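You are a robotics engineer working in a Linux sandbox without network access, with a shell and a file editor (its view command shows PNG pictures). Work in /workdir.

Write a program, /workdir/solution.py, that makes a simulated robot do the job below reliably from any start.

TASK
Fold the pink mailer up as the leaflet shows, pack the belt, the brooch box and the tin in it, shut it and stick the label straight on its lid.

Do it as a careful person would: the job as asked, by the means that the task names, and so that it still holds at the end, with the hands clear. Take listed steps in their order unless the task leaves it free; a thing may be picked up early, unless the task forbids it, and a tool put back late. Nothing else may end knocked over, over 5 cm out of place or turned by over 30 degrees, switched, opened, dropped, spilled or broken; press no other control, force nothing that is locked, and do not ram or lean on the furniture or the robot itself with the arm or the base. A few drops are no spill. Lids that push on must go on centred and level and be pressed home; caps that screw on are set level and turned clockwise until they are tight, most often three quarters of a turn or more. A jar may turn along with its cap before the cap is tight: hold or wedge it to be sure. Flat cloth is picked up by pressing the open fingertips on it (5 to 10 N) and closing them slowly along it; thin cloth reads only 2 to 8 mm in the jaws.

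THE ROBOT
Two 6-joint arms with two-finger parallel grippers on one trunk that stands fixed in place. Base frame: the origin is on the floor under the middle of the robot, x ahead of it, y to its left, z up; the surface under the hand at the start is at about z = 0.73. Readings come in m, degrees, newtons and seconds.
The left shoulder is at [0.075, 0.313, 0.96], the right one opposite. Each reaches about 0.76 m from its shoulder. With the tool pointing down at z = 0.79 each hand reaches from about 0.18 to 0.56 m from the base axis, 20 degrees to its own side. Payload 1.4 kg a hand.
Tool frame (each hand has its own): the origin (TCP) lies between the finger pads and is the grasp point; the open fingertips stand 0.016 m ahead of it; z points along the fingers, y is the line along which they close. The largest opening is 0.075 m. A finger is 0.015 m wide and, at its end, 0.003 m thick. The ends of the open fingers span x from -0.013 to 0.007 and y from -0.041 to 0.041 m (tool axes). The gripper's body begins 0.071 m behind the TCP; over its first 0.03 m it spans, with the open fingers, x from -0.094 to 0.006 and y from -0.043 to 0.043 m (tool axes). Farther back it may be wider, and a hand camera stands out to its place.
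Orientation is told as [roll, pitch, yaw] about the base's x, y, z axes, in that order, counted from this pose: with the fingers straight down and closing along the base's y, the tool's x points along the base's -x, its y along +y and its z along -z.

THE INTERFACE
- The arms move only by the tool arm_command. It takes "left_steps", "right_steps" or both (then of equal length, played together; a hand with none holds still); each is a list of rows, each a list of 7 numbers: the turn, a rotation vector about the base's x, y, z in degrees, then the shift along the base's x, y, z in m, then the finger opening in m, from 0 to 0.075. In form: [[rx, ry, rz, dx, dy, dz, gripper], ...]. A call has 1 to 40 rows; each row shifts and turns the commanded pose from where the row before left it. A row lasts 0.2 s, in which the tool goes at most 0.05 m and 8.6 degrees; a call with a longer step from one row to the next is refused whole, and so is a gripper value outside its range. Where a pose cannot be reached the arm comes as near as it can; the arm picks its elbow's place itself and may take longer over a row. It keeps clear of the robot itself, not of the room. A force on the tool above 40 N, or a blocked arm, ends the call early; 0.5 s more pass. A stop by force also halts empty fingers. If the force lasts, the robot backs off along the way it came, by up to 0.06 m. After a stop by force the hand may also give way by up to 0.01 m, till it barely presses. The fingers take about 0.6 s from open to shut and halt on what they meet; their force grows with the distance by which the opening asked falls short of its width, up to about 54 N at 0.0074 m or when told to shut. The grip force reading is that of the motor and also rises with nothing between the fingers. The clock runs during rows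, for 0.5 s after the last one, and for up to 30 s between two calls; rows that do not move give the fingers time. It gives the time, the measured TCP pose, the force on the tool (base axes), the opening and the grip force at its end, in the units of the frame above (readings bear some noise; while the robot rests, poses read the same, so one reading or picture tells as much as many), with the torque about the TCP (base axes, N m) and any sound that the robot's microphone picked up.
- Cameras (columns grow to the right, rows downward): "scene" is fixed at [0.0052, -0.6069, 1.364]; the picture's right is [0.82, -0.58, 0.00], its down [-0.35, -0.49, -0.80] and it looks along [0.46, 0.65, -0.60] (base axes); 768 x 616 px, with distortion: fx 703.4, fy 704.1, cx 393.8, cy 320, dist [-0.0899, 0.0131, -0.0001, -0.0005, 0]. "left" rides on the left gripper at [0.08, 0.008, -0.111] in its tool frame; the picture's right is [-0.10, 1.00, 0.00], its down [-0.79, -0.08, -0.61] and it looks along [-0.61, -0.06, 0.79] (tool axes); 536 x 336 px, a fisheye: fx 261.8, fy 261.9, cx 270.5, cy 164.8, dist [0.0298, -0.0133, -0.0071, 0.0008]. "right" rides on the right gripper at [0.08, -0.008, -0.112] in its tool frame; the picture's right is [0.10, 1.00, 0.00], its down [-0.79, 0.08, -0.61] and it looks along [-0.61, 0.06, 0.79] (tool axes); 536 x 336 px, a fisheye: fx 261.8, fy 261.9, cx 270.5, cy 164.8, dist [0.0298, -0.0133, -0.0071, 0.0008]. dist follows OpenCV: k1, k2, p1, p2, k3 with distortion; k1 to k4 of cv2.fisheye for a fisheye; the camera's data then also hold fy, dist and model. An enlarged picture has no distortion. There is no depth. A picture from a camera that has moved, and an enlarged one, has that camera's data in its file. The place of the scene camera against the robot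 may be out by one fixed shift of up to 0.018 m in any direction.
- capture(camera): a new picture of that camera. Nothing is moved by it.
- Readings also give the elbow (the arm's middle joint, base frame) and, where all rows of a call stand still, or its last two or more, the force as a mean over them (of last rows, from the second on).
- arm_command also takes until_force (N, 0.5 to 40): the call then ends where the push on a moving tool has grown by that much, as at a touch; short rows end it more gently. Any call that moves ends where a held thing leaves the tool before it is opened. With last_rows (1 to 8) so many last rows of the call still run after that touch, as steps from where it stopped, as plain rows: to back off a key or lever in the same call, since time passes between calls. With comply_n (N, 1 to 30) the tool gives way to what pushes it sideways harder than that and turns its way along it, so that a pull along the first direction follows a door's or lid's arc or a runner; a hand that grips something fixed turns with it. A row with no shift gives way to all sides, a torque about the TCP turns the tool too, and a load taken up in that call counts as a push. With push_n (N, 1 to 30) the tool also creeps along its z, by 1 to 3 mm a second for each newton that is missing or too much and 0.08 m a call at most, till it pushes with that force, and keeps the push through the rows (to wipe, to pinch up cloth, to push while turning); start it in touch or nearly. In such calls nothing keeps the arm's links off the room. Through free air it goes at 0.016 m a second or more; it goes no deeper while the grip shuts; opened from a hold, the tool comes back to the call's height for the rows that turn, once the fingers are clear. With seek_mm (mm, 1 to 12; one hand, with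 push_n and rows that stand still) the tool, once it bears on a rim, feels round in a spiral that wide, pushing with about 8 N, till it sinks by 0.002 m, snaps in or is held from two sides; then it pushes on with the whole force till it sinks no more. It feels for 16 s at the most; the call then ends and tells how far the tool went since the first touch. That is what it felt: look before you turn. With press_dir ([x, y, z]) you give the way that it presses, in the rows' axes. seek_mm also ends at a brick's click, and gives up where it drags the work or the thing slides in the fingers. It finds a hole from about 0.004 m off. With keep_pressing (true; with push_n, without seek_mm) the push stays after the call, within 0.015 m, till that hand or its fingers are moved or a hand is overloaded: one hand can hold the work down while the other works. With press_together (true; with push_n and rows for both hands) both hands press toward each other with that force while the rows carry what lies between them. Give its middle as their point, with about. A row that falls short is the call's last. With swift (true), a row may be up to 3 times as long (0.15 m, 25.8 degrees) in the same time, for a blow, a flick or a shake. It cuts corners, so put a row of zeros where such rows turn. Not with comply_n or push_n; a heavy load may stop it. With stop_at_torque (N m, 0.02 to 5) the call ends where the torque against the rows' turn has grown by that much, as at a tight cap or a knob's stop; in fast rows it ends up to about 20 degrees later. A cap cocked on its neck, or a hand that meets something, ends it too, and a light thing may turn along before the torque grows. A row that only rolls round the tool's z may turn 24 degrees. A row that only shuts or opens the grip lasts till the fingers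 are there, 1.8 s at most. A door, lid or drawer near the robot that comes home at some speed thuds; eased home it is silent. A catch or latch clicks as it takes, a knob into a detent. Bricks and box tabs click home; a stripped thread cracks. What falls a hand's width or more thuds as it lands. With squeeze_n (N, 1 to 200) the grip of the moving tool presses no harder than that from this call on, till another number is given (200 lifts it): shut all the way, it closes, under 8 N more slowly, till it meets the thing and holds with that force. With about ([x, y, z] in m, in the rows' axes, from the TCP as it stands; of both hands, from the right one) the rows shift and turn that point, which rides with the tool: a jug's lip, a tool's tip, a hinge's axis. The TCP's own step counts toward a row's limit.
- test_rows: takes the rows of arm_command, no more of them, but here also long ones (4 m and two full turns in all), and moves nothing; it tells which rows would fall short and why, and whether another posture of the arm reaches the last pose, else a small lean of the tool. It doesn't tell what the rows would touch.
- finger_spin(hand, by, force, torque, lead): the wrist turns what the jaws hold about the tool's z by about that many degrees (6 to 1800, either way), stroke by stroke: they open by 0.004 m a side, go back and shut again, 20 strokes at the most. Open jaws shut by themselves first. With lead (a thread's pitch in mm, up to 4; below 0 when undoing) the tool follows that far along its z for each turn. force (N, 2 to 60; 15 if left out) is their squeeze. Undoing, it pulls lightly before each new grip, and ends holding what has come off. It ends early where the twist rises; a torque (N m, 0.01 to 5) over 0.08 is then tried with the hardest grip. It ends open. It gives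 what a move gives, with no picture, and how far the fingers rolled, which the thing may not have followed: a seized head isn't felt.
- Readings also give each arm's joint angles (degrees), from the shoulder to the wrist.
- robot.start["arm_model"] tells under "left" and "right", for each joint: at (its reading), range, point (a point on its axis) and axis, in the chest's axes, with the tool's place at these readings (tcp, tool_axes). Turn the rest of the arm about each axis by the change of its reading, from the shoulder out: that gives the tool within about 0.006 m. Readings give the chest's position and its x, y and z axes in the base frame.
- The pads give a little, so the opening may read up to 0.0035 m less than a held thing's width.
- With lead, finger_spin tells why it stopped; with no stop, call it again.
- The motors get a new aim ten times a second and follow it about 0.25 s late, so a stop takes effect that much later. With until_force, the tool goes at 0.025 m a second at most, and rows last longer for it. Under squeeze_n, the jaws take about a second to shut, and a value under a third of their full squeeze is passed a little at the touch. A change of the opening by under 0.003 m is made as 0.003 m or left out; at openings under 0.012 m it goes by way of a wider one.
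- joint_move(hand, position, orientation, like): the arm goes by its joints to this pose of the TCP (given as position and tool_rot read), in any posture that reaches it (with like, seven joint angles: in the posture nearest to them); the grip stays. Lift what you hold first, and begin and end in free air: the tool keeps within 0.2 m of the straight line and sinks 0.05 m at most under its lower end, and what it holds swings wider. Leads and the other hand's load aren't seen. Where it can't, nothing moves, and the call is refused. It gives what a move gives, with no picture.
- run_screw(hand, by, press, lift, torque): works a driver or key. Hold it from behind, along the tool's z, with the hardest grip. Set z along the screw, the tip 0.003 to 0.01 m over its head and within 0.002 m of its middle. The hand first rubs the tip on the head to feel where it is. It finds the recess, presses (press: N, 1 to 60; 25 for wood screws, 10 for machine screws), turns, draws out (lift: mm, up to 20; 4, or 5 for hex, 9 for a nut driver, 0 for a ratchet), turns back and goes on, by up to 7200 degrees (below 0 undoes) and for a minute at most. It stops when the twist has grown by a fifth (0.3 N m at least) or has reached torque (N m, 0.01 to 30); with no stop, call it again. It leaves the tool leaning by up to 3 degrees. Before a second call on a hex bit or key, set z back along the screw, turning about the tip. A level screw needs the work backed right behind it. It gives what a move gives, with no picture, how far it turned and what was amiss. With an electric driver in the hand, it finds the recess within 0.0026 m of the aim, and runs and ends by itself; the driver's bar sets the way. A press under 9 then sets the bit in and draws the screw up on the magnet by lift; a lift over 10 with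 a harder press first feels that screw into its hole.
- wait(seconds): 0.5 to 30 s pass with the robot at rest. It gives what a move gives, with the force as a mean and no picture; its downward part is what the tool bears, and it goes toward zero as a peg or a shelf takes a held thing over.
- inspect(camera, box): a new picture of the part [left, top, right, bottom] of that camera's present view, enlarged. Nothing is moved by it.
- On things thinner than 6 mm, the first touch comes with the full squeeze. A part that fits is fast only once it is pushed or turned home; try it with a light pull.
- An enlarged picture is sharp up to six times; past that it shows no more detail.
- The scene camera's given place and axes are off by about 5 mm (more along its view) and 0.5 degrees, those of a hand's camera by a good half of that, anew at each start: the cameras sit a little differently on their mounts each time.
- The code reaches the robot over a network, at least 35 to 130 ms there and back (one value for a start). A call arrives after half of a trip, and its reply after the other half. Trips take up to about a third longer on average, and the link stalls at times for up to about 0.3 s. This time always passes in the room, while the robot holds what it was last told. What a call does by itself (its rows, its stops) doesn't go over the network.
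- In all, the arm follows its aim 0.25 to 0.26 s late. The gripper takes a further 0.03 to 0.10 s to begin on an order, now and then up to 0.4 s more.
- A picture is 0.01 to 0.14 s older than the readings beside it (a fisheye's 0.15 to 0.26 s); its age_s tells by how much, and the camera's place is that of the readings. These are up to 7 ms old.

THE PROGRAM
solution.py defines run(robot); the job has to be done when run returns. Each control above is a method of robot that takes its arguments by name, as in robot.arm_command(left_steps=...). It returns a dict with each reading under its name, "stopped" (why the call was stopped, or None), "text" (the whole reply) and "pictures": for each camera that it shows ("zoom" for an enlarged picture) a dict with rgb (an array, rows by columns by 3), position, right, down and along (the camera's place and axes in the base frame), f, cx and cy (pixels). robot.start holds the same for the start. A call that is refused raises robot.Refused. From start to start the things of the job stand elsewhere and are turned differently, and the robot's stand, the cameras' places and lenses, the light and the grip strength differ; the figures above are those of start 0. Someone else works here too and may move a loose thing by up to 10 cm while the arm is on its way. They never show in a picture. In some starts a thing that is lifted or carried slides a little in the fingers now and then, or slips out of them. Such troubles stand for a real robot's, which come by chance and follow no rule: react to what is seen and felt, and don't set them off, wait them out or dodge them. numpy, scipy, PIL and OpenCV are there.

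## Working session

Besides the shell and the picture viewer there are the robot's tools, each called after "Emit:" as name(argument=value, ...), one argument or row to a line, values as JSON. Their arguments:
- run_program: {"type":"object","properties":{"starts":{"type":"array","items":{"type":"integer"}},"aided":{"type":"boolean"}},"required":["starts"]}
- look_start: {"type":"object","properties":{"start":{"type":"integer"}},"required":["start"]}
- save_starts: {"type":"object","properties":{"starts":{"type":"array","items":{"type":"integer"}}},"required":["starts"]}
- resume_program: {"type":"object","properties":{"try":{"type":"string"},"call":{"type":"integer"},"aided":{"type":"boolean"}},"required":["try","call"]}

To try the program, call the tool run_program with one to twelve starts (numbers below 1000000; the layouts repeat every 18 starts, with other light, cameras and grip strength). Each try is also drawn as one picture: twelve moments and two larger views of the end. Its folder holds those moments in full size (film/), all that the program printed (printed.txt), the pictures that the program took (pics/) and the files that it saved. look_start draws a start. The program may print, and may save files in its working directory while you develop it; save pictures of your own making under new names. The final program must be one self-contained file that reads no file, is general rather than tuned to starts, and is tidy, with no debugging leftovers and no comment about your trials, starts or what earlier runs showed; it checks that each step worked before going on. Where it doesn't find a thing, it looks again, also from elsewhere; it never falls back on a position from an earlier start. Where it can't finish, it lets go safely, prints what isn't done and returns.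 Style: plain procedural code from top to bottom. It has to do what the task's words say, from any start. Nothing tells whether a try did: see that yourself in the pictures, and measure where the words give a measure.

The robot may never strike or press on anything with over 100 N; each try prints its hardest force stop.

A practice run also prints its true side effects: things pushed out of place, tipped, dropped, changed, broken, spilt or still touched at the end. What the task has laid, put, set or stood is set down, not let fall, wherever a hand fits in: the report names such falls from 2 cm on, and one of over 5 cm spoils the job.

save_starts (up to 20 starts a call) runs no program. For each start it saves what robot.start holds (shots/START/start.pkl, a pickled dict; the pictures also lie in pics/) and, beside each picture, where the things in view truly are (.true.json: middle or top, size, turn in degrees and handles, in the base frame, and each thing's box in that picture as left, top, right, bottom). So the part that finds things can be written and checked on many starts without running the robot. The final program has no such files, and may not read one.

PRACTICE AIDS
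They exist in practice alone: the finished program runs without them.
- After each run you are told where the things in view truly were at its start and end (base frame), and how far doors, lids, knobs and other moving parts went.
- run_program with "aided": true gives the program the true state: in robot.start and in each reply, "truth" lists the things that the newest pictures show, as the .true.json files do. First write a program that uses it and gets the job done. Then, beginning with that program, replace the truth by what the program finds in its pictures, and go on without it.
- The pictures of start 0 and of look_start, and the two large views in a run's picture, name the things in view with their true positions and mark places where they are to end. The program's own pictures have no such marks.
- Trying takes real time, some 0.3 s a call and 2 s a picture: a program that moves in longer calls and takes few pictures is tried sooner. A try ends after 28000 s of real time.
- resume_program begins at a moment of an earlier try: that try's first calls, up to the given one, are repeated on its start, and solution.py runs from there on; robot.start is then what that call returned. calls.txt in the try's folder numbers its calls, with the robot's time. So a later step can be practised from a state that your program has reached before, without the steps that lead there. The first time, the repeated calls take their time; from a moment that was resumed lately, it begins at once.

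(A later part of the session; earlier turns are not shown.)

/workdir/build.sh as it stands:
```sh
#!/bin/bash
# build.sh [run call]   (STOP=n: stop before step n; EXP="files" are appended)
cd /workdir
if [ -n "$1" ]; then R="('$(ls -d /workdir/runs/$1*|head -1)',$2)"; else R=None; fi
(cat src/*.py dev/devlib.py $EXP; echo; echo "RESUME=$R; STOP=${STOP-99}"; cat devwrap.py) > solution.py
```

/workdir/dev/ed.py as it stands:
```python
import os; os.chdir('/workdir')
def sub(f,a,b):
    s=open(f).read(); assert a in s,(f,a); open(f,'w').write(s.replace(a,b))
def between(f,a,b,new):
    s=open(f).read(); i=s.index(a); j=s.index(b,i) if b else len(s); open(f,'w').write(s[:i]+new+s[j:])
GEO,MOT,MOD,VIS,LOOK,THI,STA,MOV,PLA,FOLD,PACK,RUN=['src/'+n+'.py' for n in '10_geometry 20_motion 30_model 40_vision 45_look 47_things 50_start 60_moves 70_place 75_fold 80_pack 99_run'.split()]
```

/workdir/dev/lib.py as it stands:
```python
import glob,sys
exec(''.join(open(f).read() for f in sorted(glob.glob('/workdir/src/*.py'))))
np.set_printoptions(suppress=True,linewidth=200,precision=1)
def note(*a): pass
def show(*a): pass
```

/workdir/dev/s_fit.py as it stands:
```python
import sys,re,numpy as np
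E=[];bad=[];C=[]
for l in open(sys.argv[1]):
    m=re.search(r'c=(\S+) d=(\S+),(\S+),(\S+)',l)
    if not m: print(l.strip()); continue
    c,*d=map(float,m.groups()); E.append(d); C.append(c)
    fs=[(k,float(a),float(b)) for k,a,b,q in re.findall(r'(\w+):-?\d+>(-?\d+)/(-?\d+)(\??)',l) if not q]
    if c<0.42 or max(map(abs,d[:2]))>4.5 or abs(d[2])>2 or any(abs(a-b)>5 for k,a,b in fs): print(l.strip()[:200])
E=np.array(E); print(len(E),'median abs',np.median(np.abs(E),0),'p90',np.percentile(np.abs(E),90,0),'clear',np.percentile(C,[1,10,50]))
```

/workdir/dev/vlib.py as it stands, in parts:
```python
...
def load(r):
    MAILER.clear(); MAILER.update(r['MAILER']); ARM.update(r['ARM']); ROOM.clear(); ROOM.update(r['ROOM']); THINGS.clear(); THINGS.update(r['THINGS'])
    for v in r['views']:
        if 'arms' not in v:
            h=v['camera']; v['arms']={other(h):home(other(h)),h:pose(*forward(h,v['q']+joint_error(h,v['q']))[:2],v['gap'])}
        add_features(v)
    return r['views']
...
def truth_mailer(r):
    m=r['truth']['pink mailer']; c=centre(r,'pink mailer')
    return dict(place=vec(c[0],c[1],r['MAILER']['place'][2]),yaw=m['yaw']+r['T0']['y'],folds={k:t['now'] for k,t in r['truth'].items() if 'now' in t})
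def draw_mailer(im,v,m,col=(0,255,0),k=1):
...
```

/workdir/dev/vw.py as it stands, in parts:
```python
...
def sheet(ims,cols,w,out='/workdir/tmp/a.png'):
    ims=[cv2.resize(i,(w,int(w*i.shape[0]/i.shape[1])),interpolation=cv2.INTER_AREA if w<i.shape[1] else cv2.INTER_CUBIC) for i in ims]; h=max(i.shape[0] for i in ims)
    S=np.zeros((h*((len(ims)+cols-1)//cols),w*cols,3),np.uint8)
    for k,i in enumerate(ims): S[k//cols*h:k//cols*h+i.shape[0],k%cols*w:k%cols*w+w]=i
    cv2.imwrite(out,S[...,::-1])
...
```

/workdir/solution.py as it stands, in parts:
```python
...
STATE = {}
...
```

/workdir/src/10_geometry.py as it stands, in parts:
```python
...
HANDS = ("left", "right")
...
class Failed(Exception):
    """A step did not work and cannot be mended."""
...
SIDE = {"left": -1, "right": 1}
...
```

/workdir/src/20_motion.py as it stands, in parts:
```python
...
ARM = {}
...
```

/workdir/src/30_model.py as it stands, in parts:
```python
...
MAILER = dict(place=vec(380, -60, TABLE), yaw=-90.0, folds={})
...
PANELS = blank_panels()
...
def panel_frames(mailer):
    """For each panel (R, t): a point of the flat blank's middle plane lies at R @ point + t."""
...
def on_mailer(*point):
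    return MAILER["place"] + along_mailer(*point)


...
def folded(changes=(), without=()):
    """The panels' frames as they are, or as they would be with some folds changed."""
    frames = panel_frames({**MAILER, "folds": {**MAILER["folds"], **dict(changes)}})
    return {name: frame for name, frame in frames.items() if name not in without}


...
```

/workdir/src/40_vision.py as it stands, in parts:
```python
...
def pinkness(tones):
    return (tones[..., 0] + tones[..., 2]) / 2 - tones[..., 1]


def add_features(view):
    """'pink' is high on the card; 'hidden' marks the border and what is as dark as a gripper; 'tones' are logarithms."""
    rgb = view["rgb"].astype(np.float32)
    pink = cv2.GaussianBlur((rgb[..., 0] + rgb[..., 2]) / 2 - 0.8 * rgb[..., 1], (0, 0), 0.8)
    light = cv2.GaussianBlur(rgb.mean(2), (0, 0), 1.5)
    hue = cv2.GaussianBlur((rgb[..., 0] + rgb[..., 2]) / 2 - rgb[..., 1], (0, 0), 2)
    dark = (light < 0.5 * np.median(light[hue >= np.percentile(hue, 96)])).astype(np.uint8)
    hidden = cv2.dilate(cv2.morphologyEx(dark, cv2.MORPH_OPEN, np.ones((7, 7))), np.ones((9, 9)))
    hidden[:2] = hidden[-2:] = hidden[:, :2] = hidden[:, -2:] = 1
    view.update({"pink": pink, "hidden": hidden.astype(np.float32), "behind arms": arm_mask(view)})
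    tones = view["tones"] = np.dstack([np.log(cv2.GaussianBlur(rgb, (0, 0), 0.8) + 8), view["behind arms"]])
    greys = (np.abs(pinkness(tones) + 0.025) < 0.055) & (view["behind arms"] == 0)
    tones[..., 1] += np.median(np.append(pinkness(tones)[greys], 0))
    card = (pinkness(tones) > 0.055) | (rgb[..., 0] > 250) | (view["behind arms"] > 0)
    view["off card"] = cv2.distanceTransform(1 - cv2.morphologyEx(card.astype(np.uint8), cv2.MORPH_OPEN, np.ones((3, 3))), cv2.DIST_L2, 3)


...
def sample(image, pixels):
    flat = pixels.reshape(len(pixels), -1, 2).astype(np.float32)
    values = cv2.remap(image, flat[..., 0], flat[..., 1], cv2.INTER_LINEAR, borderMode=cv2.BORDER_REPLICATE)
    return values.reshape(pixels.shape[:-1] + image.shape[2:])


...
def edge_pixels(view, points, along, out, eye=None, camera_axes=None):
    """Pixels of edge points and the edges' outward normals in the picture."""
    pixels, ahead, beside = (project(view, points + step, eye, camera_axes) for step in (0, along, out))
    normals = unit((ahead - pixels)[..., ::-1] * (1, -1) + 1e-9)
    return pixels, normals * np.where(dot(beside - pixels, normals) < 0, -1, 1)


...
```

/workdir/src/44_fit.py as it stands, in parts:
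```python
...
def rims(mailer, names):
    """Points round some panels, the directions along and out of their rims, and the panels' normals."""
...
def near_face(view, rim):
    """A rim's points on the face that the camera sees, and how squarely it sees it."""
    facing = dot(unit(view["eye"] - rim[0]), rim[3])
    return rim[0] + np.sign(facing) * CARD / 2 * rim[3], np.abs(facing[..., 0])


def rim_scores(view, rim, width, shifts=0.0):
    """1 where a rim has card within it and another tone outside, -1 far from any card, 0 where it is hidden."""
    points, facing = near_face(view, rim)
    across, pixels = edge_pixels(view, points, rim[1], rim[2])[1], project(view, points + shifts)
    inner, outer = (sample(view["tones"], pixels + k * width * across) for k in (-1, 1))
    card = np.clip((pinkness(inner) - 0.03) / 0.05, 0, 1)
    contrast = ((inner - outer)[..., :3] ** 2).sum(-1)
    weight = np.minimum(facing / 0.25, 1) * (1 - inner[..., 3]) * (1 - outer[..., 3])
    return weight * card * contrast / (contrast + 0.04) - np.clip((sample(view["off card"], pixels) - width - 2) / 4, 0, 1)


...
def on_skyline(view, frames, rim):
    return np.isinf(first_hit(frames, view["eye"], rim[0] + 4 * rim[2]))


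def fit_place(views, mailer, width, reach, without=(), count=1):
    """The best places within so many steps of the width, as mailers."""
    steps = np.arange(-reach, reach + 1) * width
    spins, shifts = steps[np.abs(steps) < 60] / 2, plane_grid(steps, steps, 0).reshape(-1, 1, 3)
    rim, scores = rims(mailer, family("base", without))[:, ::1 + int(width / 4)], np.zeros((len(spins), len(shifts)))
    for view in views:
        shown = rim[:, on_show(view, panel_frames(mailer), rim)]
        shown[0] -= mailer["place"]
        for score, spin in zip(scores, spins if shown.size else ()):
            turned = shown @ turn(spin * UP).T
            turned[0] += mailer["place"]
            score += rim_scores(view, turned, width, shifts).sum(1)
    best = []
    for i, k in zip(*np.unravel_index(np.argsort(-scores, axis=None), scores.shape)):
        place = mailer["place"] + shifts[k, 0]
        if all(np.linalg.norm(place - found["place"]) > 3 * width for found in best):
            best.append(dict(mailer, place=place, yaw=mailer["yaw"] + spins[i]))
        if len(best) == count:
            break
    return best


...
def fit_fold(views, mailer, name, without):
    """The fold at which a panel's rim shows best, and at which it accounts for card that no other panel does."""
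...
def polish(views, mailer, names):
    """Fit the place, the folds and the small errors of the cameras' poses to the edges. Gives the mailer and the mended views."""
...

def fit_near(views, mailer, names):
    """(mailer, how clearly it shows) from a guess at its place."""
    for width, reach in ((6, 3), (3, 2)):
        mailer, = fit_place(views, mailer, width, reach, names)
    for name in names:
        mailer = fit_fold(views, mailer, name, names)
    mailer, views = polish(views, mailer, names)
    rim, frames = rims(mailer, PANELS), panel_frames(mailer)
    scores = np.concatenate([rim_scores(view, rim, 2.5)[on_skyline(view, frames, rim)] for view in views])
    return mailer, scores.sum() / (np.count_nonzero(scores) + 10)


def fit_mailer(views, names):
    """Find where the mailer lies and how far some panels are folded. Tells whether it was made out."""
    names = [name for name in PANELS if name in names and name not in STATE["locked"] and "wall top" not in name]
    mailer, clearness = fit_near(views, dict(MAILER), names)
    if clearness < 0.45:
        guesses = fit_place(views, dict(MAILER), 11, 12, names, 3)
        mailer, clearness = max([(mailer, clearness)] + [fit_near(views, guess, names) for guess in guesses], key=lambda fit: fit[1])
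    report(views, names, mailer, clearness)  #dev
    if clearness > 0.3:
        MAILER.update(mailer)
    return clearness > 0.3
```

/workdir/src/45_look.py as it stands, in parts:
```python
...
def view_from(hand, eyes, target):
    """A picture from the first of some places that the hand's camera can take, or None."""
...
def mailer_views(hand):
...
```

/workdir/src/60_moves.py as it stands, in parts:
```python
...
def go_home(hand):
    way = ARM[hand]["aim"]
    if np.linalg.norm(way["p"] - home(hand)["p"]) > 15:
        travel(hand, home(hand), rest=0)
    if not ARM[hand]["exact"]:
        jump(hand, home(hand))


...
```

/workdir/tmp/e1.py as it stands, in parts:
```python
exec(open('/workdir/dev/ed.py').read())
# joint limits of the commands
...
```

View /workdir/tmp/a.png

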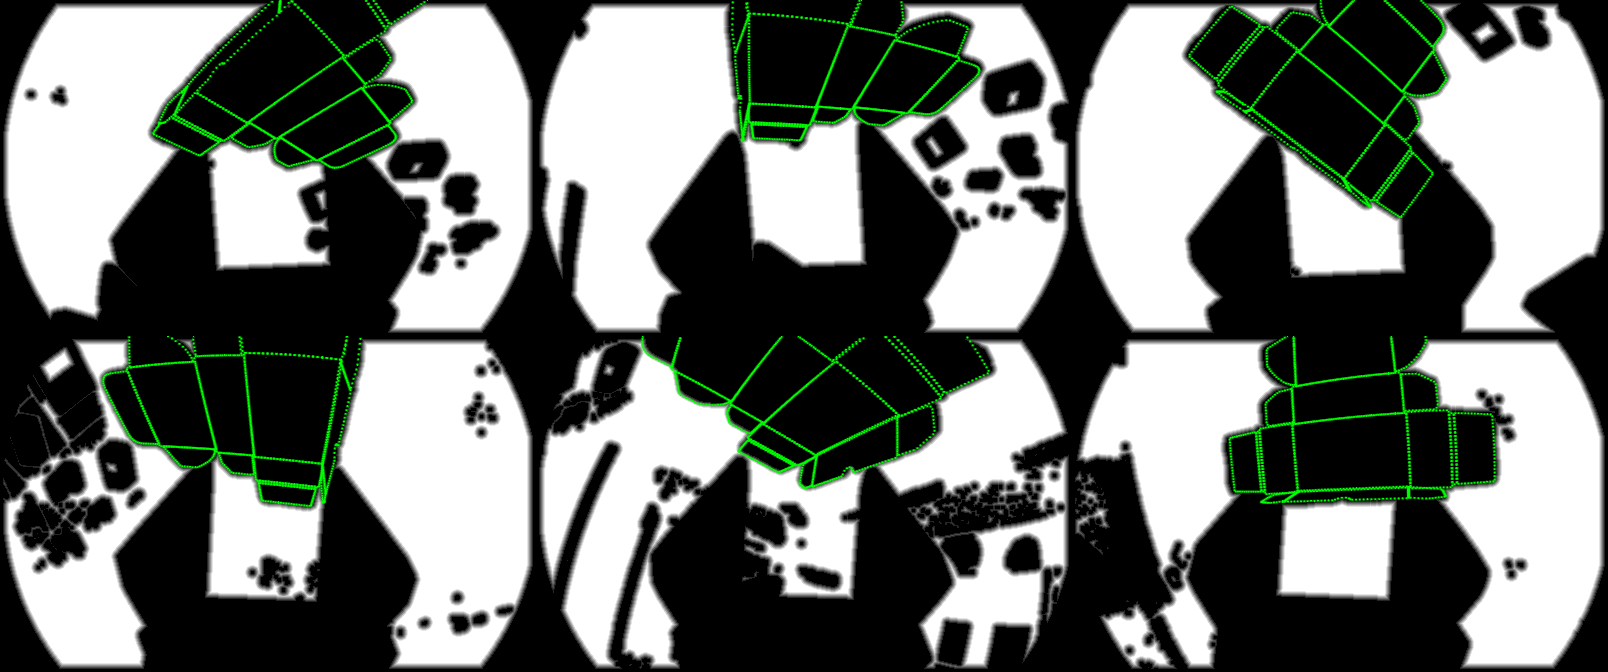

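```bash
cd /workdir; export OMP_NUM_THREADS=1 OPENBLAS_NUM_THREADS=1; cat > tmp/e.py <<'EOF'
exec(open('/workdir/dev/ed.py').read())
FIT='src/44_fit.py'
sub(FIT,'''    contrast = ((inner - outer)[..., :3] ** 2).sum(-1)
''','''    contrast = ((inner - outer)[..., :3] ** 2).sum(-1) + 6 * np.maximum(pinkness(inner - outer), 0) ** 2
''')
EOF
python3 tmp/e.py; cat > tmp/t.py <<'EOF'
exec(open('/workdir/dev/vlib.py').read())
r=pickle.load(open('/workdir/tmp/looks/073_2_0512.pkl','rb')); V=load(r); T=truth_mailer(r)
m=dict(MAILER); names=r['names']
for width, reach in ((6, 3), (3, 2)):
    m, = fit_place(V, m, width, reach, names); print(m['place']-T['place'],m['yaw']-T['yaw'])
for n in names: m=fit_fold(V,m,n,names); print(n,m['folds'])
print(polish(V,m,names)[0])
r=pickle.load(open('/workdir/tmp/looks/073_2_0172.pkl','rb')); V=load(r); T=truth_mailer(r); print(MAILER,T)
for g in fit_place(V, dict(MAILER), 11, 12, r['names'], 3): print(g, fit_near(V,g,r['names']))
sheet([draw_mailer(v['rgb'].copy(),v,T) for v in V],3,536)
EOF
python3 tmp/t.py;  python3 dev/t_fit.py 073_15_0[2-6]
```

```text
[-4.  -3.8  0. ] 9.777485781322085
[-7.  -0.8  0. ] 6.777485781322085
front wall {'left inner wall': -0.1, 'left wall top': -0.1, 'left front ear': -5.3, 'left outer wall': 0.1, 'right lid wing': 0.0, 'right inner wall': 0.3, 'right back ear': 0.1, 'left back ear': 0.5, 'right wall top': 0.2, 'right outer wall': 0.0, 'right front ear': -5.3, 'back wall': 0.0, 'lid': 0.0, 'front wall': 114.0, 'left lid wing': 0.0, 'tuck': -0.0}
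back wall {'left inner wall': -0.1, 'left wall top': -0.1, 'left front ear': -5.3, 'left outer wall': 0.1, 'right lid wing': 0.0, 'right inner wall': 0.3, 'right back ear': 0.1, 'left back ear': 0.5, 'right wall top': 0.2, 'right outer wall': 0.0, 'right front ear': -5.3, 'back wall': 6.0, 'lid': 0.0, 'front wall': 114.0, 'left lid wing': 0.0, 'tuck': -0.0}
lid {'left inner wall': -0.1, 'left wall top': -0.1, 'left front ear': -5.3, 'left outer wall': 0.1, 'right lid wing': 0.0, 'right inner wall': 0.3, 'right back ear': 0.1, 'left back ear': 0.5, 'right wall top': 0.2, 'right outer wall': 0.0, 'right front ear': -5.3, 'back wall': 6.0, 'lid': -6.0, 'front wall': 114.0, 'left lid wing': 0.0, 'tuck': -0.0}
{'place': array([347.5,  26.4, 730.3]), 'yaw': np.float64(-100.58795275430066), 'folds': {'left inner wall': -0.1, 'left wall top': -0.1, 'left front ear': -5.3, 'left outer wall': 0.1, 'right lid wing': 0.0, 'right inner wall': 0.3, 'right back ear': 0.1, 'left back ear': 0.5, 'right wall top': 0.2, 'right outer wall': 0.0, 'right front ear': -5.3, 'back wall': -0.2743409386345501, 'lid': -0.4499198737548662, 'front wall': 106.28220622107025, 'left lid wing': 0.0, 'tuck': -0.0}}
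{'place': array([326. ,  45. , 730.3]), 'yaw': -50.0, 'folds': {}} {'place': array([316.2,  40.3, 730.3]), 'yaw': np.float64(-98.77748578132208), 'folds': {'left inner wall': -0.0, 'left wall top': 0.0, 'left front ear': 0.0, 'left outer wall': 0.1, 'right lid wing': 0.0, 'right inner wall': 0.0, 'right back ear': 0.0, 'left back ear': 0.0, 'right wall top': 0.0, 'right outer wall': 0.0, 'right front ear': 0.0, 'back wall': 0.0, 'lid': 0.0, 'front wall': 0.1, 'left lid wing': 0.0, 'tuck': -0.0}}
{'place': array([282. ,   1. , 730.3]), 'yaw': np.float64(-77.5), 'folds': {}} ({'place': array([290.6, -19. , 730.3]), 'yaw': np.float64(-83.82771875358867), 'folds': {'front wall': 122.51767124251735}}, np.float64(0.10360122391427089))
{'place': array([326. , -10. , 730.3]), 'yaw': np.float64(-77.5), 'folds': {}} ({'place': array([319.1, -28.3, 730.3]), 'yaw': np.float64(-81.01822940966426), 'folds': {'front wall': -6.086867693726806}}, np.float64(0.11571836750632447))
{'place': array([370. ,   1. , 730.3]), 'yaw': np.float64(-77.5), 'folds': {}} ({'place': array([365.1, -15. , 730.3]), 'yaw': np.float64(-75.76085401120973), 'folds': {'front wall': 13.883279537183903}}, np.float64(0.12674766356965916))
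073_15_0235 6 c=0.44 d=0.0,0.0,-0.9 tilt=0 t=3.6 fw:9>-0/0
073_15_0283 6 c=0.50 d=0.0,0.8,-0.6 tilt=0 t=0.7 fw:9>7/7
073_15_0377 6 c=0.33 d=-0.4,0.9,-0.5 tilt=0 t=3.3 fw:82>82/82
073_15_0429 6 c=0.45 d=-0.3,0.0,0.1 tilt=0 t=4.9 fw:82>82/82 bw:9>-1/0 l:-0>1/-0?
073_15_0471 6 c=0.30 d=-0.9,-0.3,-0.7 tilt=0 t=4.9 fw:82>81/82 bw:9>-0/0 l:-0>0/-0?
073_15_0515 6 c=0.28 d=-0.7,-0.9,-0.1 tilt=0 t=4.7 fw:82>81/82 bw:9>-1/0 l:-0>1/0?
073_15_0559 6 c=0.37 d=0.4,-1.1,-0.3 tilt=5 t=4.5 fw:82>85/82 bw:9>102/6 l:0>21/-1?
073_15_0607 6 c=0.25 d=-0.7,-0.9,0.2 tilt=5 t=4.8 fw:82>85/81 bw:9>-1/6 l:-1>1/-1
073_15_0651 6 c=0.13 d=-3.9,-1.1,-0.3 tilt=7 t=4.4 fw:81>85/81 bw:9>113/7 l:-1>2/-1
```

```bash
cd /workdir; export OMP_NUM_THREADS=1 OPENBLAS_NUM_THREADS=1; cat > tmp/e.py <<'EOF'
exec(open('/workdir/dev/ed.py').read())
FIT='src/44_fit.py'
sub(VIS,"(pinkness(tones) > 0.055)","(pinkness(tones) > 0.045)")
sub(FIT,"(pinkness(inner) - 0.03) / 0.05","(pinkness(inner) - 0.025) / 0.04")
sub(FIT,"steps[np.abs(steps) < 60] / 2","steps[np.abs(steps) < 100] / 2")
between(FIT,'def fit_near(','def fit_mailer(','''def clearness_of(views, mailer):
    """The share of the mailer's outline that has pink within it and none outside."""
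    rim, frames, hits, count = rims(mailer, PANELS), panel_frames(mailer), 0, 10
    for view in views:
        shown = rim[:, on_skyline(view, frames, rim) & (near_face(view, rim)[1] > 0.2)]
        if shown.size:
            pixels, across = edge_pixels(view, near_face(view, shown)[0], shown[1], shown[2])
            inner, outer = (sample(view["tones"], pixels + k * across) for k in (-4, 4))
            seen = inner[:, 3] + outer[:, 3] == 0
            hits, count = hits + (seen & (pinkness(inner - outer) > 0.03)).sum(), count + seen.sum()
    return hits / count


def fit_near(views, mailer, names):
    """(mailer, how clearly it shows) from a guess at its place."""
    for _ in range(3):
        guess = mailer
        for width, reach in ((6, 3), (3, 2)):
            mailer, = fit_place(views, dict(mailer, folds=MAILER["folds"]), width, reach, names)
        for name in names:
            mailer = fit_fold(views, mailer, name, names)
        mailer, mended = polish(views, mailer, names)
        if np.linalg.norm(mailer["place"] - guess["place"]) + 2 * abs(mailer["yaw"] - guess["yaw"]) < 15:
            break
    return mailer, clearness_of(mended, mailer)


''')
sub(FIT,"clearness < 0.45","clearness < 0.65"); sub(FIT,"clearness > 0.3","clearness > 0.5")
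EOF
python3 tmp/e.py; sed -i 's/c<0.42/c<0.66/' dev/s_fit.py; sed -i 's/^    if c<0.66/    if "tilt=0" not in l and "tilt=1" not in l: continue\n    if c<0.66/' dev/s_fit.py; (python3 dev/t_fit.py 07 2 0 > tmp/f0.txt 2>&1 & python3 dev/t_fit.py 07 2 1 > tmp/f1.txt 2>&1; wait); cat tmp/f0.txt tmp/f1.txt | sort > tmp/f.txt; python3 dev/s_fit.py tmp/f.txt
```

```text
070_12_1057 3 c=0.76 d=-0.1,10.5,0.5 tilt=0 t=0.9 lfe:93>96/93 lbe:91>6/7?
070_12_1083 5 c=0.91 d=-1.2,0.6,-0.1 tilt=0 t=1.1 bw:91>82/78 lbe:7>-1/7 low:0>-1/0? liw:-0>1/-0?
070_1_1130 3 c=0.76 d=-2.2,0.8,-0.5 tilt=0 t=0.9 lfe:91>0/90 lbe:91>1/2?
070_1_1188 3 c=0.71 d=-3.7,5.5,-0.3 tilt=0 t=0.9 lfe:90>86/90 lbe:91>94/8?
070_1_1214 5 c=0.79 d=-0.7,2.4,-1.3 tilt=0 t=1.1 bw:92>83/76 lbe:8>-5/8 low:0>-2/0? liw:-0>-4/-0
070_1_1353 3 c=0.77 d=-4.6,4.5,-0.2 tilt=0 t=0.4 lfe:72>72/72? lbe:88>93/87
070_7_0818 3 c=0.81 d=-1.7,0.0,-0.5 tilt=0 t=0.9 lfe:90>3/90 lbe:91>1/1?
070_7_0872 3 c=0.75 d=-2.3,4.9,0.4 tilt=0 t=0.9 lfe:90>89/90 lbe:91>4/6?
070_7_0994 3 c=0.82 d=-4.9,2.0,0.2 tilt=0 t=1.3 lfe:90>92/89 lbe:91>44/43?
073_13_1642 6 c=0.97 d=-1.6,-1.1,0.2 tilt=0 t=0.8 l:90>91/91 t:90>81/88
073_15_1059 3 c=0.88 d=-5.5,-0.2,-1.3 tilt=0 t=0.4 lfe:93>92/93? lbe:88>86/88
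073_17_1033 6 c=0.95 d=-0.4,-0.3,0.3 tilt=0 t=1.3 bw:91>80/81 lbe:85>39/85 low:0>51/50 liw:0>50/49
073_17_1175 3 c=0.81 d=-2.1,-0.9,-0.0 tilt=0 t=0.4 lfe:90>88/90? lbe:75>80/74
073_2_0392 6 c=0.96 d=-1.1,0.7,0.2 tilt=0 t=0.6 fw:82>77/84
321 median abs [0.7 0.8 0.3] p90 [1.8 2.  0.7] clear [0.76 0.88 0.95]
```

```bash
cd /workdir; export OMP_NUM_THREADS=1 OPENBLAS_NUM_THREADS=1; cat > tmp/e.py <<'EOF'
exec(open('/workdir/dev/ed.py').read())
between(LOOK,'def mailer_views(hand)',None,'''def mailer_views(hand, higher):
    s = SIDE[hand]
    views = []
    for x, y, z in ((190, -90, 270), (270, 50, 230), (70, -30, 380)):
        eyes = [on_mailer(s * (x + dx), y + dy, z + dz + higher) for dx, dy, dz in
                ((0, 0, 0), (0, 0, 35), (30, 25, 35), (30, -30, 35), (60, 0, 70), (0, 50, 70), (90, -40, 70))]
        views.append(view_from(hand, eyes, on_mailer(0, 15, 55)))
    go_home(hand)
    return [view for view in views if view]


def look(*names):
    """With the hands that are free, find where the mailer lies and how far these panels are folded."""
    for higher in (0, 60, 120):
        views = [view for hand in HANDS if not ARM[hand]["way_out"] for view in mailer_views(hand, higher)]
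        if views and fit_mailer(views, names):
            return
    raise Failed("the mailer cannot be made out")
''')
EOF
python3 tmp/e.py; (SHIFT=100 python3 dev/t_fit.py 073 6 0 > tmp/f0.txt 2>&1 & SHIFT=50 python3 dev/t_fit.py 073 6 3 > tmp/f1.txt 2>&1; wait); cat tmp/f0.txt tmp/f1.txt | sort > tmp/f.txt; python3 dev/s_fit.py tmp/f.txt; grep -o 't=[0-9]*\.' tmp/f.txt | sort | uniq -c
```

```text
073_13_1642 6 c=0.97 d=-1.6,-1.0,0.2 tilt=0 t=2.1 l:90>91/91 t:90>82/88
073_15_0235 6 c=0.27 d=-8.1,-59.2,0.5 tilt=0 t=6.1 fw:9>131/0
073_17_0439 6 c=0.27 d=7.0,-40.1,17.1 tilt=0 t=9.9 fw:83>118/82 bw:0>28/0 l:-0>-20/-0?
52 median abs [0.75 0.9  0.2 ] p90 [1.9  1.59 0.7 ] clear [0.27  0.89  0.955]
      2 t=0.
     10 t=1.
      2 t=10.
      1 t=11.
      1 t=12.
      2 t=13.
     13 t=2.
      4 t=3.
      3 t=4.
      2 t=5.
      5 t=6.
      7 t=9.
```

```bash
cd /workdir; sed -i 's/11, 12, names, 3)/11, 12, names, 5)/' src/44_fit.py; ./build.sh; python3 -c "
import ast;ast.parse(open('solution.py').read())"
```

```text
(no output)
```

Emit:
run_program(
  starts=[18,19,20,21,22,23,24,25,26,27],
  aided=true,
)

```text
start 18: the program ran to its end; ended at 2286 s after 1882 calls; force stops 1, the hardest at 40 N; side effects: none; picture: runs/074_start18/film.png
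truly, at the start (base frame, m): pink mailer middle [0.393, -0.079, 0.731], turned -114.0 degrees; belt middle [0.543, 0.235, 0.744], turned 26.0 degrees; pink mailer inside top [0.397, -0.081, 0.733], turned -114.0 degrees; brooch box middle [0.507, 0.307, 0.744], turned 30.0 degrees; tin middle [0.472, 0.378, 0.744], turned 26.0 degrees; label middle [0.451, -0.351, 0.805], turned -120.0 degrees; pink mailer front wall middle [0.317, -0.045, 0.731], turned to 0.0 degrees (shut 90.0, open 0.0); pink mailer right front ear middle [0.273, -0.144, 0.731], turned to -0.0 degrees (shut 90.0, open 0.0); pink mailer right outer wall middle [0.345, -0.188, 0.731], turned to -0.0 degrees (shut 90.0, open 0.0); pink mailer right wall top middle [0.331, -0.219, 0.731], turned to 0.0 degrees (shut 90.0, open 0.0); pink mailer left front ear middle [0.362, 0.054, 0.731], turned to -0.0 degrees (shut 90.0, open 0.0); pink mailer back wall middle [0.471, -0.114, 0.731], turned to -0.0 degrees (shut 90.0, open 0.0); pink mailer right back ear middle [0.425, -0.212, 0.731], turned to 0.0 degrees (shut 90.0, open 0.0); pink mailer right inner wall middle [0.318, -0.249, 0.731], turned to 0.0 degrees (shut 90.0, open 0.0); pink mailer left outer wall middle [0.442, 0.03, 0.731], turned to -0.0 degrees (shut 90.0, open 0.0); pink mailer left wall top middle [0.456, 0.06, 0.731], turned to 0.0 degrees (shut 90.0, open 0.0)
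truly, at the end (base frame, m): pink mailer middle [0.392, -0.002, 0.731], turned -87.0 degrees; label middle [0.395, -0.025, 0.792], turned -87.0 degrees; label feeder middle [0.49, -0.373, 0.767], turned -120.0 degrees; pink mailer right wall top middle [0.396, -0.087, 0.793], turned to 88.1 degrees (shut 90.0, open 0.0); pink mailer right front ear middle [0.366, -0.089, 0.761], turned to 89.5 degrees (shut 90.0, open 0.0); order tray middle [0.507, 0.307, 0.736], turned 26.0 degrees; pink mailer right outer wall middle [0.397, -0.09, 0.762], turned to 89.5 degrees (shut 90.0, open 0.0); pink mailer right inner wall middle [0.396, -0.083, 0.763], turned to 91.2 degrees (shut 90.0, open 0.0); pink mailer right lid wing middle [0.397, -0.078, 0.768], turned to 93.0 degrees (shut 90.0, open 0.0); pink mailer left wall top middle [0.387, 0.083, 0.793], turned to 83.1 degrees (shut 90.0, open 0.0); pink mailer left outer wall middle [0.387, 0.086, 0.762], turned to 89.6 degrees (shut 90.0, open 0.0); pink mailer left inner wall middle [0.387, 0.079, 0.763], turned to 96.2 degrees (shut 90.0, open 0.0); pink mailer left lid wing middle [0.388, 0.075, 0.768], turned to 90.4 degrees (shut 90.0, open 0.0); pink mailer front wall middle [0.337, -0.005, 0.762], turned to 89.3 degrees (shut 90.0, open 0.0); pink mailer tuck flap middle [0.34, -0.005, 0.761], turned to 88.2 degrees (shut 90.0, open 0.0); pink mailer lid middle [0.392, -0.002, 0.79], turned to 91.4 degrees (shut 90.0, open 0.0)
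truly, parts that move: pink mailer front wall turns from 90 (shut) to 0 (open) degrees: 0 at the start, 0 to 137.9 on the way, 89.3 at the end; pink mailer right front ear turns from 90 (shut) to 0 (open) degrees: -0 at the start, -6.2 to 160.6 on the way, 89.5 at the end; pink mailer right outer wall turns from 90 (shut) to 0 (open) degrees: -0 at the start, -0.1 to 90.4 on the way, 89.5 at the end; pink mailer right wall top turns from 90 (shut) to 0 (open) degrees: 0 at the start, -0.1 to 98 on the way, 88.1 at the end; pink mailer left front ear turns from 90 (shut) to 0 (open) degrees: -0 at the start, -6.2 to 161 on the way, 89.5 at the end; pink mailer back wall turns from 90 (shut) to 0 (open) degrees: -0 at the start, -0.6 to 141.4 on the way, 91.1 at the end; pink mailer right back ear turns from 90 (shut) to 0 (open) degrees: 0 at the start, -10.9 to 160.1 on the way, 89.5 at the end; pink mailer right inner wall turns from 90 (shut) to 0 (open) degrees: 0 at the start, -0.1 to 110.2 on the way, 91.2 at the end
Trouble: an arm was stopped: stopped in row 4 (left hand): the arm was blocked; the commanded pose is now the measured one

start 19: the program ran to its end; ended at 781 s after 652 calls; force stops 0; side effects: none; picture: runs/074_start19/film.png
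truly, at the start (base frame, m): pink mailer middle [0.47, -0.051, 0.731], turned -54.0 degrees; belt middle [0.566, 0.288, 0.744], turned 66.0 degrees; pink mailer inside top [0.473, -0.048, 0.733], turned -54.0 degrees; brooch box middle [0.492, 0.32, 0.744], turned 70.0 degrees; tin middle [0.419, 0.352, 0.744], turned 66.0 degrees; label middle [0.54, -0.382, 0.805], turned -89.0 degrees; label feeder middle [0.585, -0.381, 0.767], turned -89.0 degrees; pink mailer right front ear middle [0.467, -0.187, 0.731], turned to -0.0 degrees (shut 90.0, open 0.0); yellow t-shirt middle [0.685, -0.575, 0.736], its own corners (two of the hem, then the upper outer ends) [[0.519, -0.699, 0.732], [0.851, -0.699, 0.732], [0.754, -0.596, 0.735], [0.616, -0.591, 0.735]], the middle of its top edge [0.685, -0.675, 0.736], 51% lying open; order tray middle [0.492, 0.32, 0.736], turned 66.0 degrees; pink mailer right inner wall middle [0.58, -0.201, 0.731], turned to 0.0 degrees (shut 90.0, open 0.0); pink mailer right wall top middle [0.56, -0.174, 0.731], turned to 0.0 degrees (shut 90.0, open 0.0); pink mailer right outer wall middle [0.54, -0.147, 0.731], turned to -0.0 degrees (shut 90.0, open 0.0); pink mailer front wall middle [0.402, -0.1, 0.731], turned to 0.0 degrees (shut 90.0, open 0.0)
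truly, at the end (base frame, m): pink mailer middle [0.368, -0.023, 0.731], turned -90.0 degrees; belt middle [0.566, 0.288, 0.744], turned 66.0 degrees; pink mailer inside top [0.372, -0.023, 0.733], turned -90.0 degrees; brooch box middle [0.492, 0.32, 0.744], turned 70.0 degrees; tin middle [0.419, 0.352, 0.744], turned 66.0 degrees; label middle [0.54, -0.382, 0.805], turned -89.0 degrees; pink mailer right inner wall middle [0.369, -0.209, 0.732], turned to 0.4 degrees (shut 90.0, open 0.0); pink mailer left inner wall middle [0.367, 0.163, 0.732], turned to -0.0 degrees (shut 90.0, open 0.0); pink mailer right wall top middle [0.368, -0.176, 0.732], turned to -0.4 degrees (shut 90.0, open 0.0); order tray middle [0.492, 0.32, 0.736], turned 66.0 degrees; pink mailer right front ear middle [0.333, -0.107, 0.764], turned to 91.0 degrees (shut 90.0, open 0.0); pink mailer right lid wing middle [0.448, -0.122, 0.842], turned to 1.1 degrees (shut 90.0, open 0.0); pink mailer left wall top middle [0.367, 0.13, 0.732], turned to -0.0 degrees (shut 90.0, open 0.0); pink mailer right outer wall middle [0.368, -0.142, 0.732], turned to 0.1 degrees (shut 90.0, open 0.0); pink mailer left front ear middle [0.309, 0.086, 0.76], turned to -0.6 degrees (shut 90.0, open 0.0); pink mailer right back ear middle [0.406, -0.108, 0.765], turned to 88.3 degrees (shut 90.0, open 0.0)
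truly, parts that move: pink mailer right front ear turns from 90 (shut) to 0 (open) degrees: -0 at the start, -7.8 to 160.8 on the way, 91 at the end; pink mailer right inner wall turns from 90 (shut) to 0 (open) degrees: 0 at the start, 0 to 0.6 on the way, 0.4 at the end; pink mailer right wall top turns from 90 (shut) to 0 (open) degrees: 0 at the start, -0.5 to 4.4 on the way, -0.4 at the end; pink mailer right outer wall turns from 90 (shut) to 0 (open) degrees: -0 at the start, -0 to 2.8 on the way, 0.1 at the end; pink mailer front wall turns from 90 (shut) to 0 (open) degrees: 0 at the start, 0 to 138.7 on the way, 81.2 at the end; pink mailer left inner wall turns from 90 (shut) to 0 (open) degrees: 0 at the start, 0 to 0 on the way, -0 at the end; pink mailer left wall top turns from 90 (shut) to 0 (open) degrees: 0 at the start, 0 to 0 on the way, -0 at the end; pink mailer left outer wall turns from 90 (shut) to 0 (open) degrees: -0 at the start, -0 to 0.4 on the way, 0.3 at the end
Trouble: there is no room to take hold of the front wall
Trouble: there is no room to take hold of the front wall
Trouble: there is no room to take hold of the front wall
FAILED do_right_ears Failed('it did not work in several tries')

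start 20: the program ran to its end; ended at 1330 s after 1061 calls; force stops 0; side effects: none; picture: runs/074_start20/film.png
truly, at the start (base frame, m): pink mailer middle [0.272, 0.052, 0.731], turned -105.0 degrees; belt middle [0.188, 0.49, 0.744], turned -145.0 degrees; pink mailer inside top [0.276, 0.051, 0.733], turned -105.0 degrees; brooch box middle [0.234, 0.425, 0.744], turned -141.0 degrees; tin middle [0.28, 0.36, 0.744], turned -145.0 degrees; label middle [0.34, -0.265, 0.805], turned -69.0 degrees; pink mailer front wall middle [0.191, 0.074, 0.731], turned to 0.0 degrees (shut 90.0, open 0.0); order tray middle [0.234, 0.425, 0.736], turned -145.0 degrees; pink mailer back wall middle [0.354, 0.03, 0.731], turned to -0.0 degrees (shut 90.0, open 0.0); pink mailer right outer wall middle [0.241, -0.063, 0.731], turned to -0.0 degrees (shut 90.0, open 0.0); pink mailer left outer wall middle [0.304, 0.167, 0.731], turned to -0.0 degrees (shut 90.0, open 0.0); pink mailer right front ear middle [0.163, -0.031, 0.731], turned to -0.0 degrees (shut 90.0, open 0.0); pink mailer left front ear middle [0.221, 0.179, 0.731], turned to -0.0 degrees (shut 90.0, open 0.0); pink mailer right back ear middle [0.324, -0.075, 0.731], turned to 0.0 degrees (shut 90.0, open 0.0); pink mailer left back ear middle [0.381, 0.135, 0.731], turned to 0.0 degrees (shut 90.0, open 0.0); pink mailer right wall top middle [0.232, -0.095, 0.731], turned to 0.0 degrees (shut 90.0, open 0.0)
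truly, at the end (base frame, m): pink mailer middle [0.393, 0.06, 0.731], turned -93.0 degrees; belt middle [0.188, 0.49, 0.744], turned -145.0 degrees; pink mailer inside top [0.397, 0.06, 0.733], turned -93.0 degrees; brooch box middle [0.234, 0.425, 0.744], turned -141.0 degrees; tin middle [0.28, 0.36, 0.744], turned -145.0 degrees; label middle [0.34, -0.265, 0.805], turned -69.0 degrees; order tray middle [0.234, 0.425, 0.736], turned -145.0 degrees; label feeder middle [0.382, -0.249, 0.767], turned -69.0 degrees; pink mailer left inner wall middle [0.403, 0.246, 0.732], turned to 0.0 degrees (shut 90.0, open 0.0); pink mailer left wall top middle [0.401, 0.213, 0.732], turned to -0.1 degrees (shut 90.0, open 0.0); pink mailer left front ear middle [0.363, 0.145, 0.764], turned to 93.4 degrees (shut 90.0, open 0.0); pink mailer left lid wing middle [0.463, 0.156, 0.845], turned to 0.1 degrees (shut 90.0, open 0.0); pink mailer left outer wall middle [0.399, 0.179, 0.732], turned to 0.1 degrees (shut 90.0, open 0.0); yellow t-shirt middle [0.485, -0.475, 0.736], its own corners (two of the hem, then the upper outer ends) [[0.319, -0.599, 0.732], [0.651, -0.599, 0.732], [0.554, -0.496, 0.735], [0.416, -0.491, 0.735]], the middle of its top edge [0.485, -0.575, 0.736], 51% lying open; pink mailer left back ear middle [0.432, 0.145, 0.764], turned to 85.2 degrees (shut 90.0, open 0.0); pink mailer right inner wall middle [0.383, -0.126, 0.732], turned to -0.1 degrees (shut 90.0, open 0.0)
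truly, parts that move: pink mailer front wall turns from 90 (shut) to 0 (open) degrees: 0 at the start, -0.3 to 139.5 on the way, 81.7 at the end; pink mailer back wall turns from 90 (shut) to 0 (open) degrees: -0 at the start, -0 to 128.7 on the way, 81.7 at the end; pink mailer right outer wall turns from 90 (shut) to 0 (open) degrees: -0 at the start, -0.1 to 2.8 on the way, 0.4 at the end; pink mailer left outer wall turns from 90 (shut) to 0 (open) degrees: -0 at the start, -0 to 0.2 on the way, 0.1 at the end; pink mailer right front ear turns from 90 (shut) to 0 (open) degrees: -0 at the start, -9.5 to 153.7 on the way, 86.3 at the end; pink mailer left front ear turns from 90 (shut) to 0 (open) degrees: -0 at the start, -9.5 to 165.2 on the way, 93.4 at the end; pink mailer right back ear turns from 90 (shut) to 0 (open) degrees: 0 at the start, -9.1 to 161.6 on the way, 87.9 at the end; pink mailer left back ear turns from 90 (shut) to 0 (open) degrees: 0 at the start, -1.2 to 149.8 on the way, 85.2 at the end
Trouble: there is no room for the left hand to work
Trouble: there is no room for the left hand to work
Trouble: there is no room for the left hand to work
FAILED do_left_side Failed('it did not work in several tries')

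start 21: the program ran to its end; ended at 2491 s after 2099 calls; force stops 0; side effects: none; picture: runs/074_start21/film.png
truly, at the start (base frame, m): pink mailer middle [0.342, -0.03, 0.731], turned -108.0 degrees; belt middle [0.349, 0.296, 0.744], turned -5.0 degrees; pink mailer inside top [0.346, -0.031, 0.733], turned -108.0 degrees; brooch box middle [0.355, 0.376, 0.744], turned -1.0 degrees; tin middle [0.362, 0.456, 0.744], turned -5.0 degrees; label middle [0.427, -0.259, 0.805], turned -116.0 degrees; pink mailer front wall middle [0.262, -0.004, 0.731], turned to 0.0 degrees (shut 90.0, open 0.0); pink mailer right front ear middle [0.229, -0.107, 0.731], turned to -0.0 degrees (shut 90.0, open 0.0); pink mailer right outer wall middle [0.305, -0.143, 0.731], turned to -0.0 degrees (shut 90.0, open 0.0); order tray middle [0.355, 0.376, 0.736], turned -5.0 degrees; pink mailer left front ear middle [0.298, 0.099, 0.731], turned to -0.0 degrees (shut 90.0, open 0.0); pink mailer right wall top middle [0.294, -0.175, 0.731], turned to 0.0 degrees (shut 90.0, open 0.0); pink mailer back wall middle [0.423, -0.057, 0.731], turned to -0.0 degrees (shut 90.0, open 0.0); pink mailer left outer wall middle [0.38, 0.083, 0.731], turned to -0.0 degrees (shut 90.0, open 0.0); pink mailer right back ear middle [0.387, -0.159, 0.731], turned to 0.0 degrees (shut 90.0, open 0.0); pink mailer right inner wall middle [0.284, -0.207, 0.731], turned to 0.0 degrees (shut 90.0, open 0.0)
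truly, at the end (base frame, m): pink mailer middle [0.417, -0.01, 0.731], turned -94.0 degrees; label middle [0.427, -0.033, 0.792], turned -94.0 degrees; order tray middle [0.356, 0.376, 0.736], turned -5.0 degrees; label feeder middle [0.468, -0.278, 0.767], turned -116.0 degrees; pink mailer right wall top middle [0.412, -0.095, 0.793], turned to 88.8 degrees (shut 90.0, open 0.0); pink mailer left wall top middle [0.423, 0.075, 0.793], turned to 86.7 degrees (shut 90.0, open 0.0); pink mailer right outer wall middle [0.412, -0.099, 0.762], turned to 89.5 degrees (shut 90.0, open 0.0); pink mailer left front ear middle [0.392, 0.077, 0.761], turned to 89.5 degrees (shut 90.0, open 0.0); pink mailer right inner wall middle [0.412, -0.091, 0.763], turned to 90.6 degrees (shut 90.0, open 0.0); pink mailer right lid wing middle [0.414, -0.088, 0.768], turned to 89.0 degrees (shut 90.0, open 0.0); pink mailer left outer wall middle [0.423, 0.078, 0.762], turned to 89.6 degrees (shut 90.0, open 0.0); pink mailer left inner wall middle [0.423, 0.071, 0.763], turned to 92.6 degrees (shut 90.0, open 0.0); pink mailer left lid wing middle [0.423, 0.066, 0.768], turned to 92.5 degrees (shut 90.0, open 0.0); yellow t-shirt middle [0.585, -0.525, 0.736], its own corners (two of the hem, then the upper outer ends) [[0.419, -0.649, 0.732], [0.751, -0.649, 0.732], [0.654, -0.546, 0.735], [0.516, -0.541, 0.735]], the middle of its top edge [0.585, -0.625, 0.736], 51% lying open; pink mailer front wall middle [0.363, -0.007, 0.762], turned to 89.3 degrees (shut 90.0, open 0.0); pink mailer tuck flap middle [0.366, -0.007, 0.761], turned to 88.2 degrees (shut 90.0, open 0.0)
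truly, parts that move: pink mailer front wall turns from 90 (shut) to 0 (open) degrees: 0 at the start, -0.1 to 141.5 on the way, 89.3 at the end; pink mailer right front ear turns from 90 (shut) to 0 (open) degrees: -0 at the start, -13.7 to 162.2 on the way, 89.5 at the end; pink mailer right outer wall turns from 90 (shut) to 0 (open) degrees: -0 at the start, -0.9 to 90.4 on the way, 89.5 at the end; pink mailer left front ear turns from 90 (shut) to 0 (open) degrees: -0 at the start, -13.7 to 152.6 on the way, 89.5 at the end; pink mailer right wall top turns from 90 (shut) to 0 (open) degrees: 0 at the start, -0.1 to 98.1 on the way, 88.8 at the end; pink mailer back wall turns from 90 (shut) to 0 (open) degrees: -0 at the start, -0.7 to 130.2 on the way, 91.1 at the end; pink mailer left outer wall turns from 90 (shut) to 0 (open) degrees: -0 at the start, -0.2 to 90.4 on the way, 89.6 at the end; pink mailer right back ear turns from 90 (shut) to 0 (open) degrees: 0 at the start, 0 to 152.6 on the way, 89.5 at the end

start 22: the program ran to its end; ended at 3126 s after 2714 calls; force stops 0; side effects: none; picture: runs/074_start22/film.png
truly, at the start (base frame, m): pink mailer middle [0.344, -0.044, 0.731], turned -98.0 degrees; belt middle [0.441, 0.3, 0.744], turned -43.0 degrees; pink mailer inside top [0.348, -0.044, 0.733], turned -98.0 degrees; brooch box middle [0.495, 0.359, 0.744], turned -39.0 degrees; tin middle [0.55, 0.417, 0.744], turned -43.0 degrees; label middle [0.395, -0.343, 0.805], turned -86.0 degrees; pink mailer front wall middle [0.261, -0.033, 0.731], turned to 0.0 degrees (shut 90.0, open 0.0); pink mailer left inner wall middle [0.369, 0.141, 0.731], turned to 0.0 degrees (shut 90.0, open 0.0); pink mailer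 right front ear middle [0.247, -0.14, 0.731], turned to -0.0 degrees (shut 90.0, open 0.0); pink mailer left wall top middle [0.365, 0.108, 0.731], turned to 0.0 degrees (shut 90.0, open 0.0); pink mailer left front ear middle [0.277, 0.075, 0.731], turned to -0.0 degrees (shut 90.0, open 0.0); pink mailer right outer wall middle [0.328, -0.162, 0.731], turned to -0.0 degrees (shut 90.0, open 0.0); pink mailer left outer wall middle [0.36, 0.074, 0.731], turned to -0.0 degrees (shut 90.0, open 0.0); pink mailer right wall top middle [0.324, -0.195, 0.731], turned to 0.0 degrees (shut 90.0, open 0.0); pink mailer back wall middle [0.428, -0.055, 0.731], turned to -0.0 degrees (shut 90.0, open 0.0); pink mailer right back ear middle [0.412, -0.163, 0.731], turned to 0.0 degrees (shut 90.0, open 0.0)
truly, at the end (base frame, m): pink mailer middle [0.363, 0.017, 0.731], turned -73.0 degrees; label middle [0.395, -0.343, 0.805], turned -86.0 degrees; label feeder middle [0.44, -0.34, 0.767], turned -86.0 degrees; order tray middle [0.495, 0.359, 0.736], turned -43.0 degrees; pink mailer left wall top middle [0.339, 0.098, 0.793], turned to 79.3 degrees (shut 90.0, open 0.0); pink mailer left outer wall middle [0.338, 0.102, 0.762], turned to 89.6 degrees (shut 90.0, open 0.0); pink mailer left inner wall middle [0.34, 0.095, 0.764], turned to 99.9 degrees (shut 90.0, open 0.0); pink mailer left lid wing middle [0.343, 0.089, 0.768], turned to 94.2 degrees (shut 90.0, open 0.0); pink mailer right wall top middle [0.387, -0.065, 0.793], turned to 88.6 degrees (shut 90.0, open 0.0); pink mailer right outer wall middle [0.388, -0.068, 0.762], turned to 89.5 degrees (shut 90.0, open 0.0); pink mailer right inner wall middle [0.386, -0.061, 0.763], turned to 90.7 degrees (shut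 90.0, open 0.0); pink mailer right lid wing middle [0.385, -0.055, 0.768], turned to 94.7 degrees (shut 90.0, open 0.0); pink mailer lid middle [0.363, 0.017, 0.79], turned to 91.4 degrees (shut 90.0, open 0.0); pink mailer front wall middle [0.311, 0.001, 0.762], turned to 89.3 degrees (shut 90.0, open 0.0); pink mailer tuck flap middle [0.314, 0.002, 0.761], turned to 88.2 degrees (shut 90.0, open 0.0); yellow t-shirt middle [0.585, -0.525, 0.736], its own corners (two of the hem, then the upper outer ends) [[0.419, -0.649, 0.732], [0.751, -0.649, 0.732], [0.654, -0.546, 0.735], [0.516, -0.541, 0.735]], the middle of its top edge [0.585, -0.625, 0.736], 51% lying open
truly, parts that move: pink mailer front wall turns from 90 (shut) to 0 (open) degrees: 0 at the start, 0 to 138.4 on the way, 89.3 at the end; pink mailer left inner wall turns from 90 (shut) to 0 (open) degrees: 0 at the start, 0 to 111.7 on the way, 99.9 at the end; pink mailer right front ear turns from 90 (shut) to 0 (open) degrees: -0 at the start, -7.2 to 160.3 on the way, 89.5 at the end; pink mailer left wall top turns from 90 (shut) to 0 (open) degrees: 0 at the start, -0.5 to 81.2 on the way, 79.3 at the end; pink mailer left front ear turns from 90 (shut) to 0 (open) degrees: -0 at the start, -7.2 to 160.3 on the way, 89.5 at the end; pink mailer right outer wall turns from 90 (shut) to 0 (open) degrees: -0 at the start, -0 to 90.4 on the way, 89.5 at the end; pink mailer left outer wall turns from 90 (shut) to 0 (open) degrees: -0 at the start, -0.6 to 90.3 on the way, 89.6 at the end; pink mailer right wall top turns from 90 (shut) to 0 (open) degrees: 0 at the start, -0.4 to 98 on the way, 88.6 at the end
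FAILED do_label Failed('it did not work in several tries')

start 23: the program ran to its end; ended at 1568 s after 1359 calls; force stops 0; side effects: none; picture: runs/074_start23/film.png
truly, at the start (base frame, m): pink mailer middle [0.41, -0.113, 0.731], turned -86.0 degrees; belt middle [0.373, 0.278, 0.744], turned -96.0 degrees; pink mailer inside top [0.414, -0.113, 0.733], turned -86.0 degrees; brooch box middle [0.452, 0.27, 0.744], turned -92.0 degrees; tin middle [0.532, 0.262, 0.744], turned -96.0 degrees; label middle [0.438, -0.447, 0.805], turned -64.0 degrees; pink mailer front wall middle [0.326, -0.119, 0.731], turned to 0.0 degrees (shut 90.0, open 0.0); pink mailer left front ear middle [0.32, -0.011, 0.731], turned to -0.0 degrees (shut 90.0, open 0.0); pink mailer right front ear middle [0.335, -0.227, 0.731], turned to -0.0 degrees (shut 90.0, open 0.0); pink mailer left outer wall middle [0.402, 0.005, 0.731], turned to -0.0 degrees (shut 90.0, open 0.0); pink mailer right outer wall middle [0.418, -0.232, 0.731], turned to -0.0 degrees (shut 90.0, open 0.0); pink mailer left wall top middle [0.4, 0.039, 0.731], turned to 0.0 degrees (shut 90.0, open 0.0); pink mailer back wall middle [0.495, -0.107, 0.731], turned to -0.0 degrees (shut 90.0, open 0.0); pink mailer right wall top middle [0.421, -0.266, 0.731], turned to 0.0 degrees (shut 90.0, open 0.0); pink mailer left inner wall middle [0.397, 0.072, 0.731], turned to 0.0 degrees (shut 90.0, open 0.0); pink mailer left back ear middle [0.486, 0.001, 0.731], turned to 0.0 degrees (shut 90.0, open 0.0)
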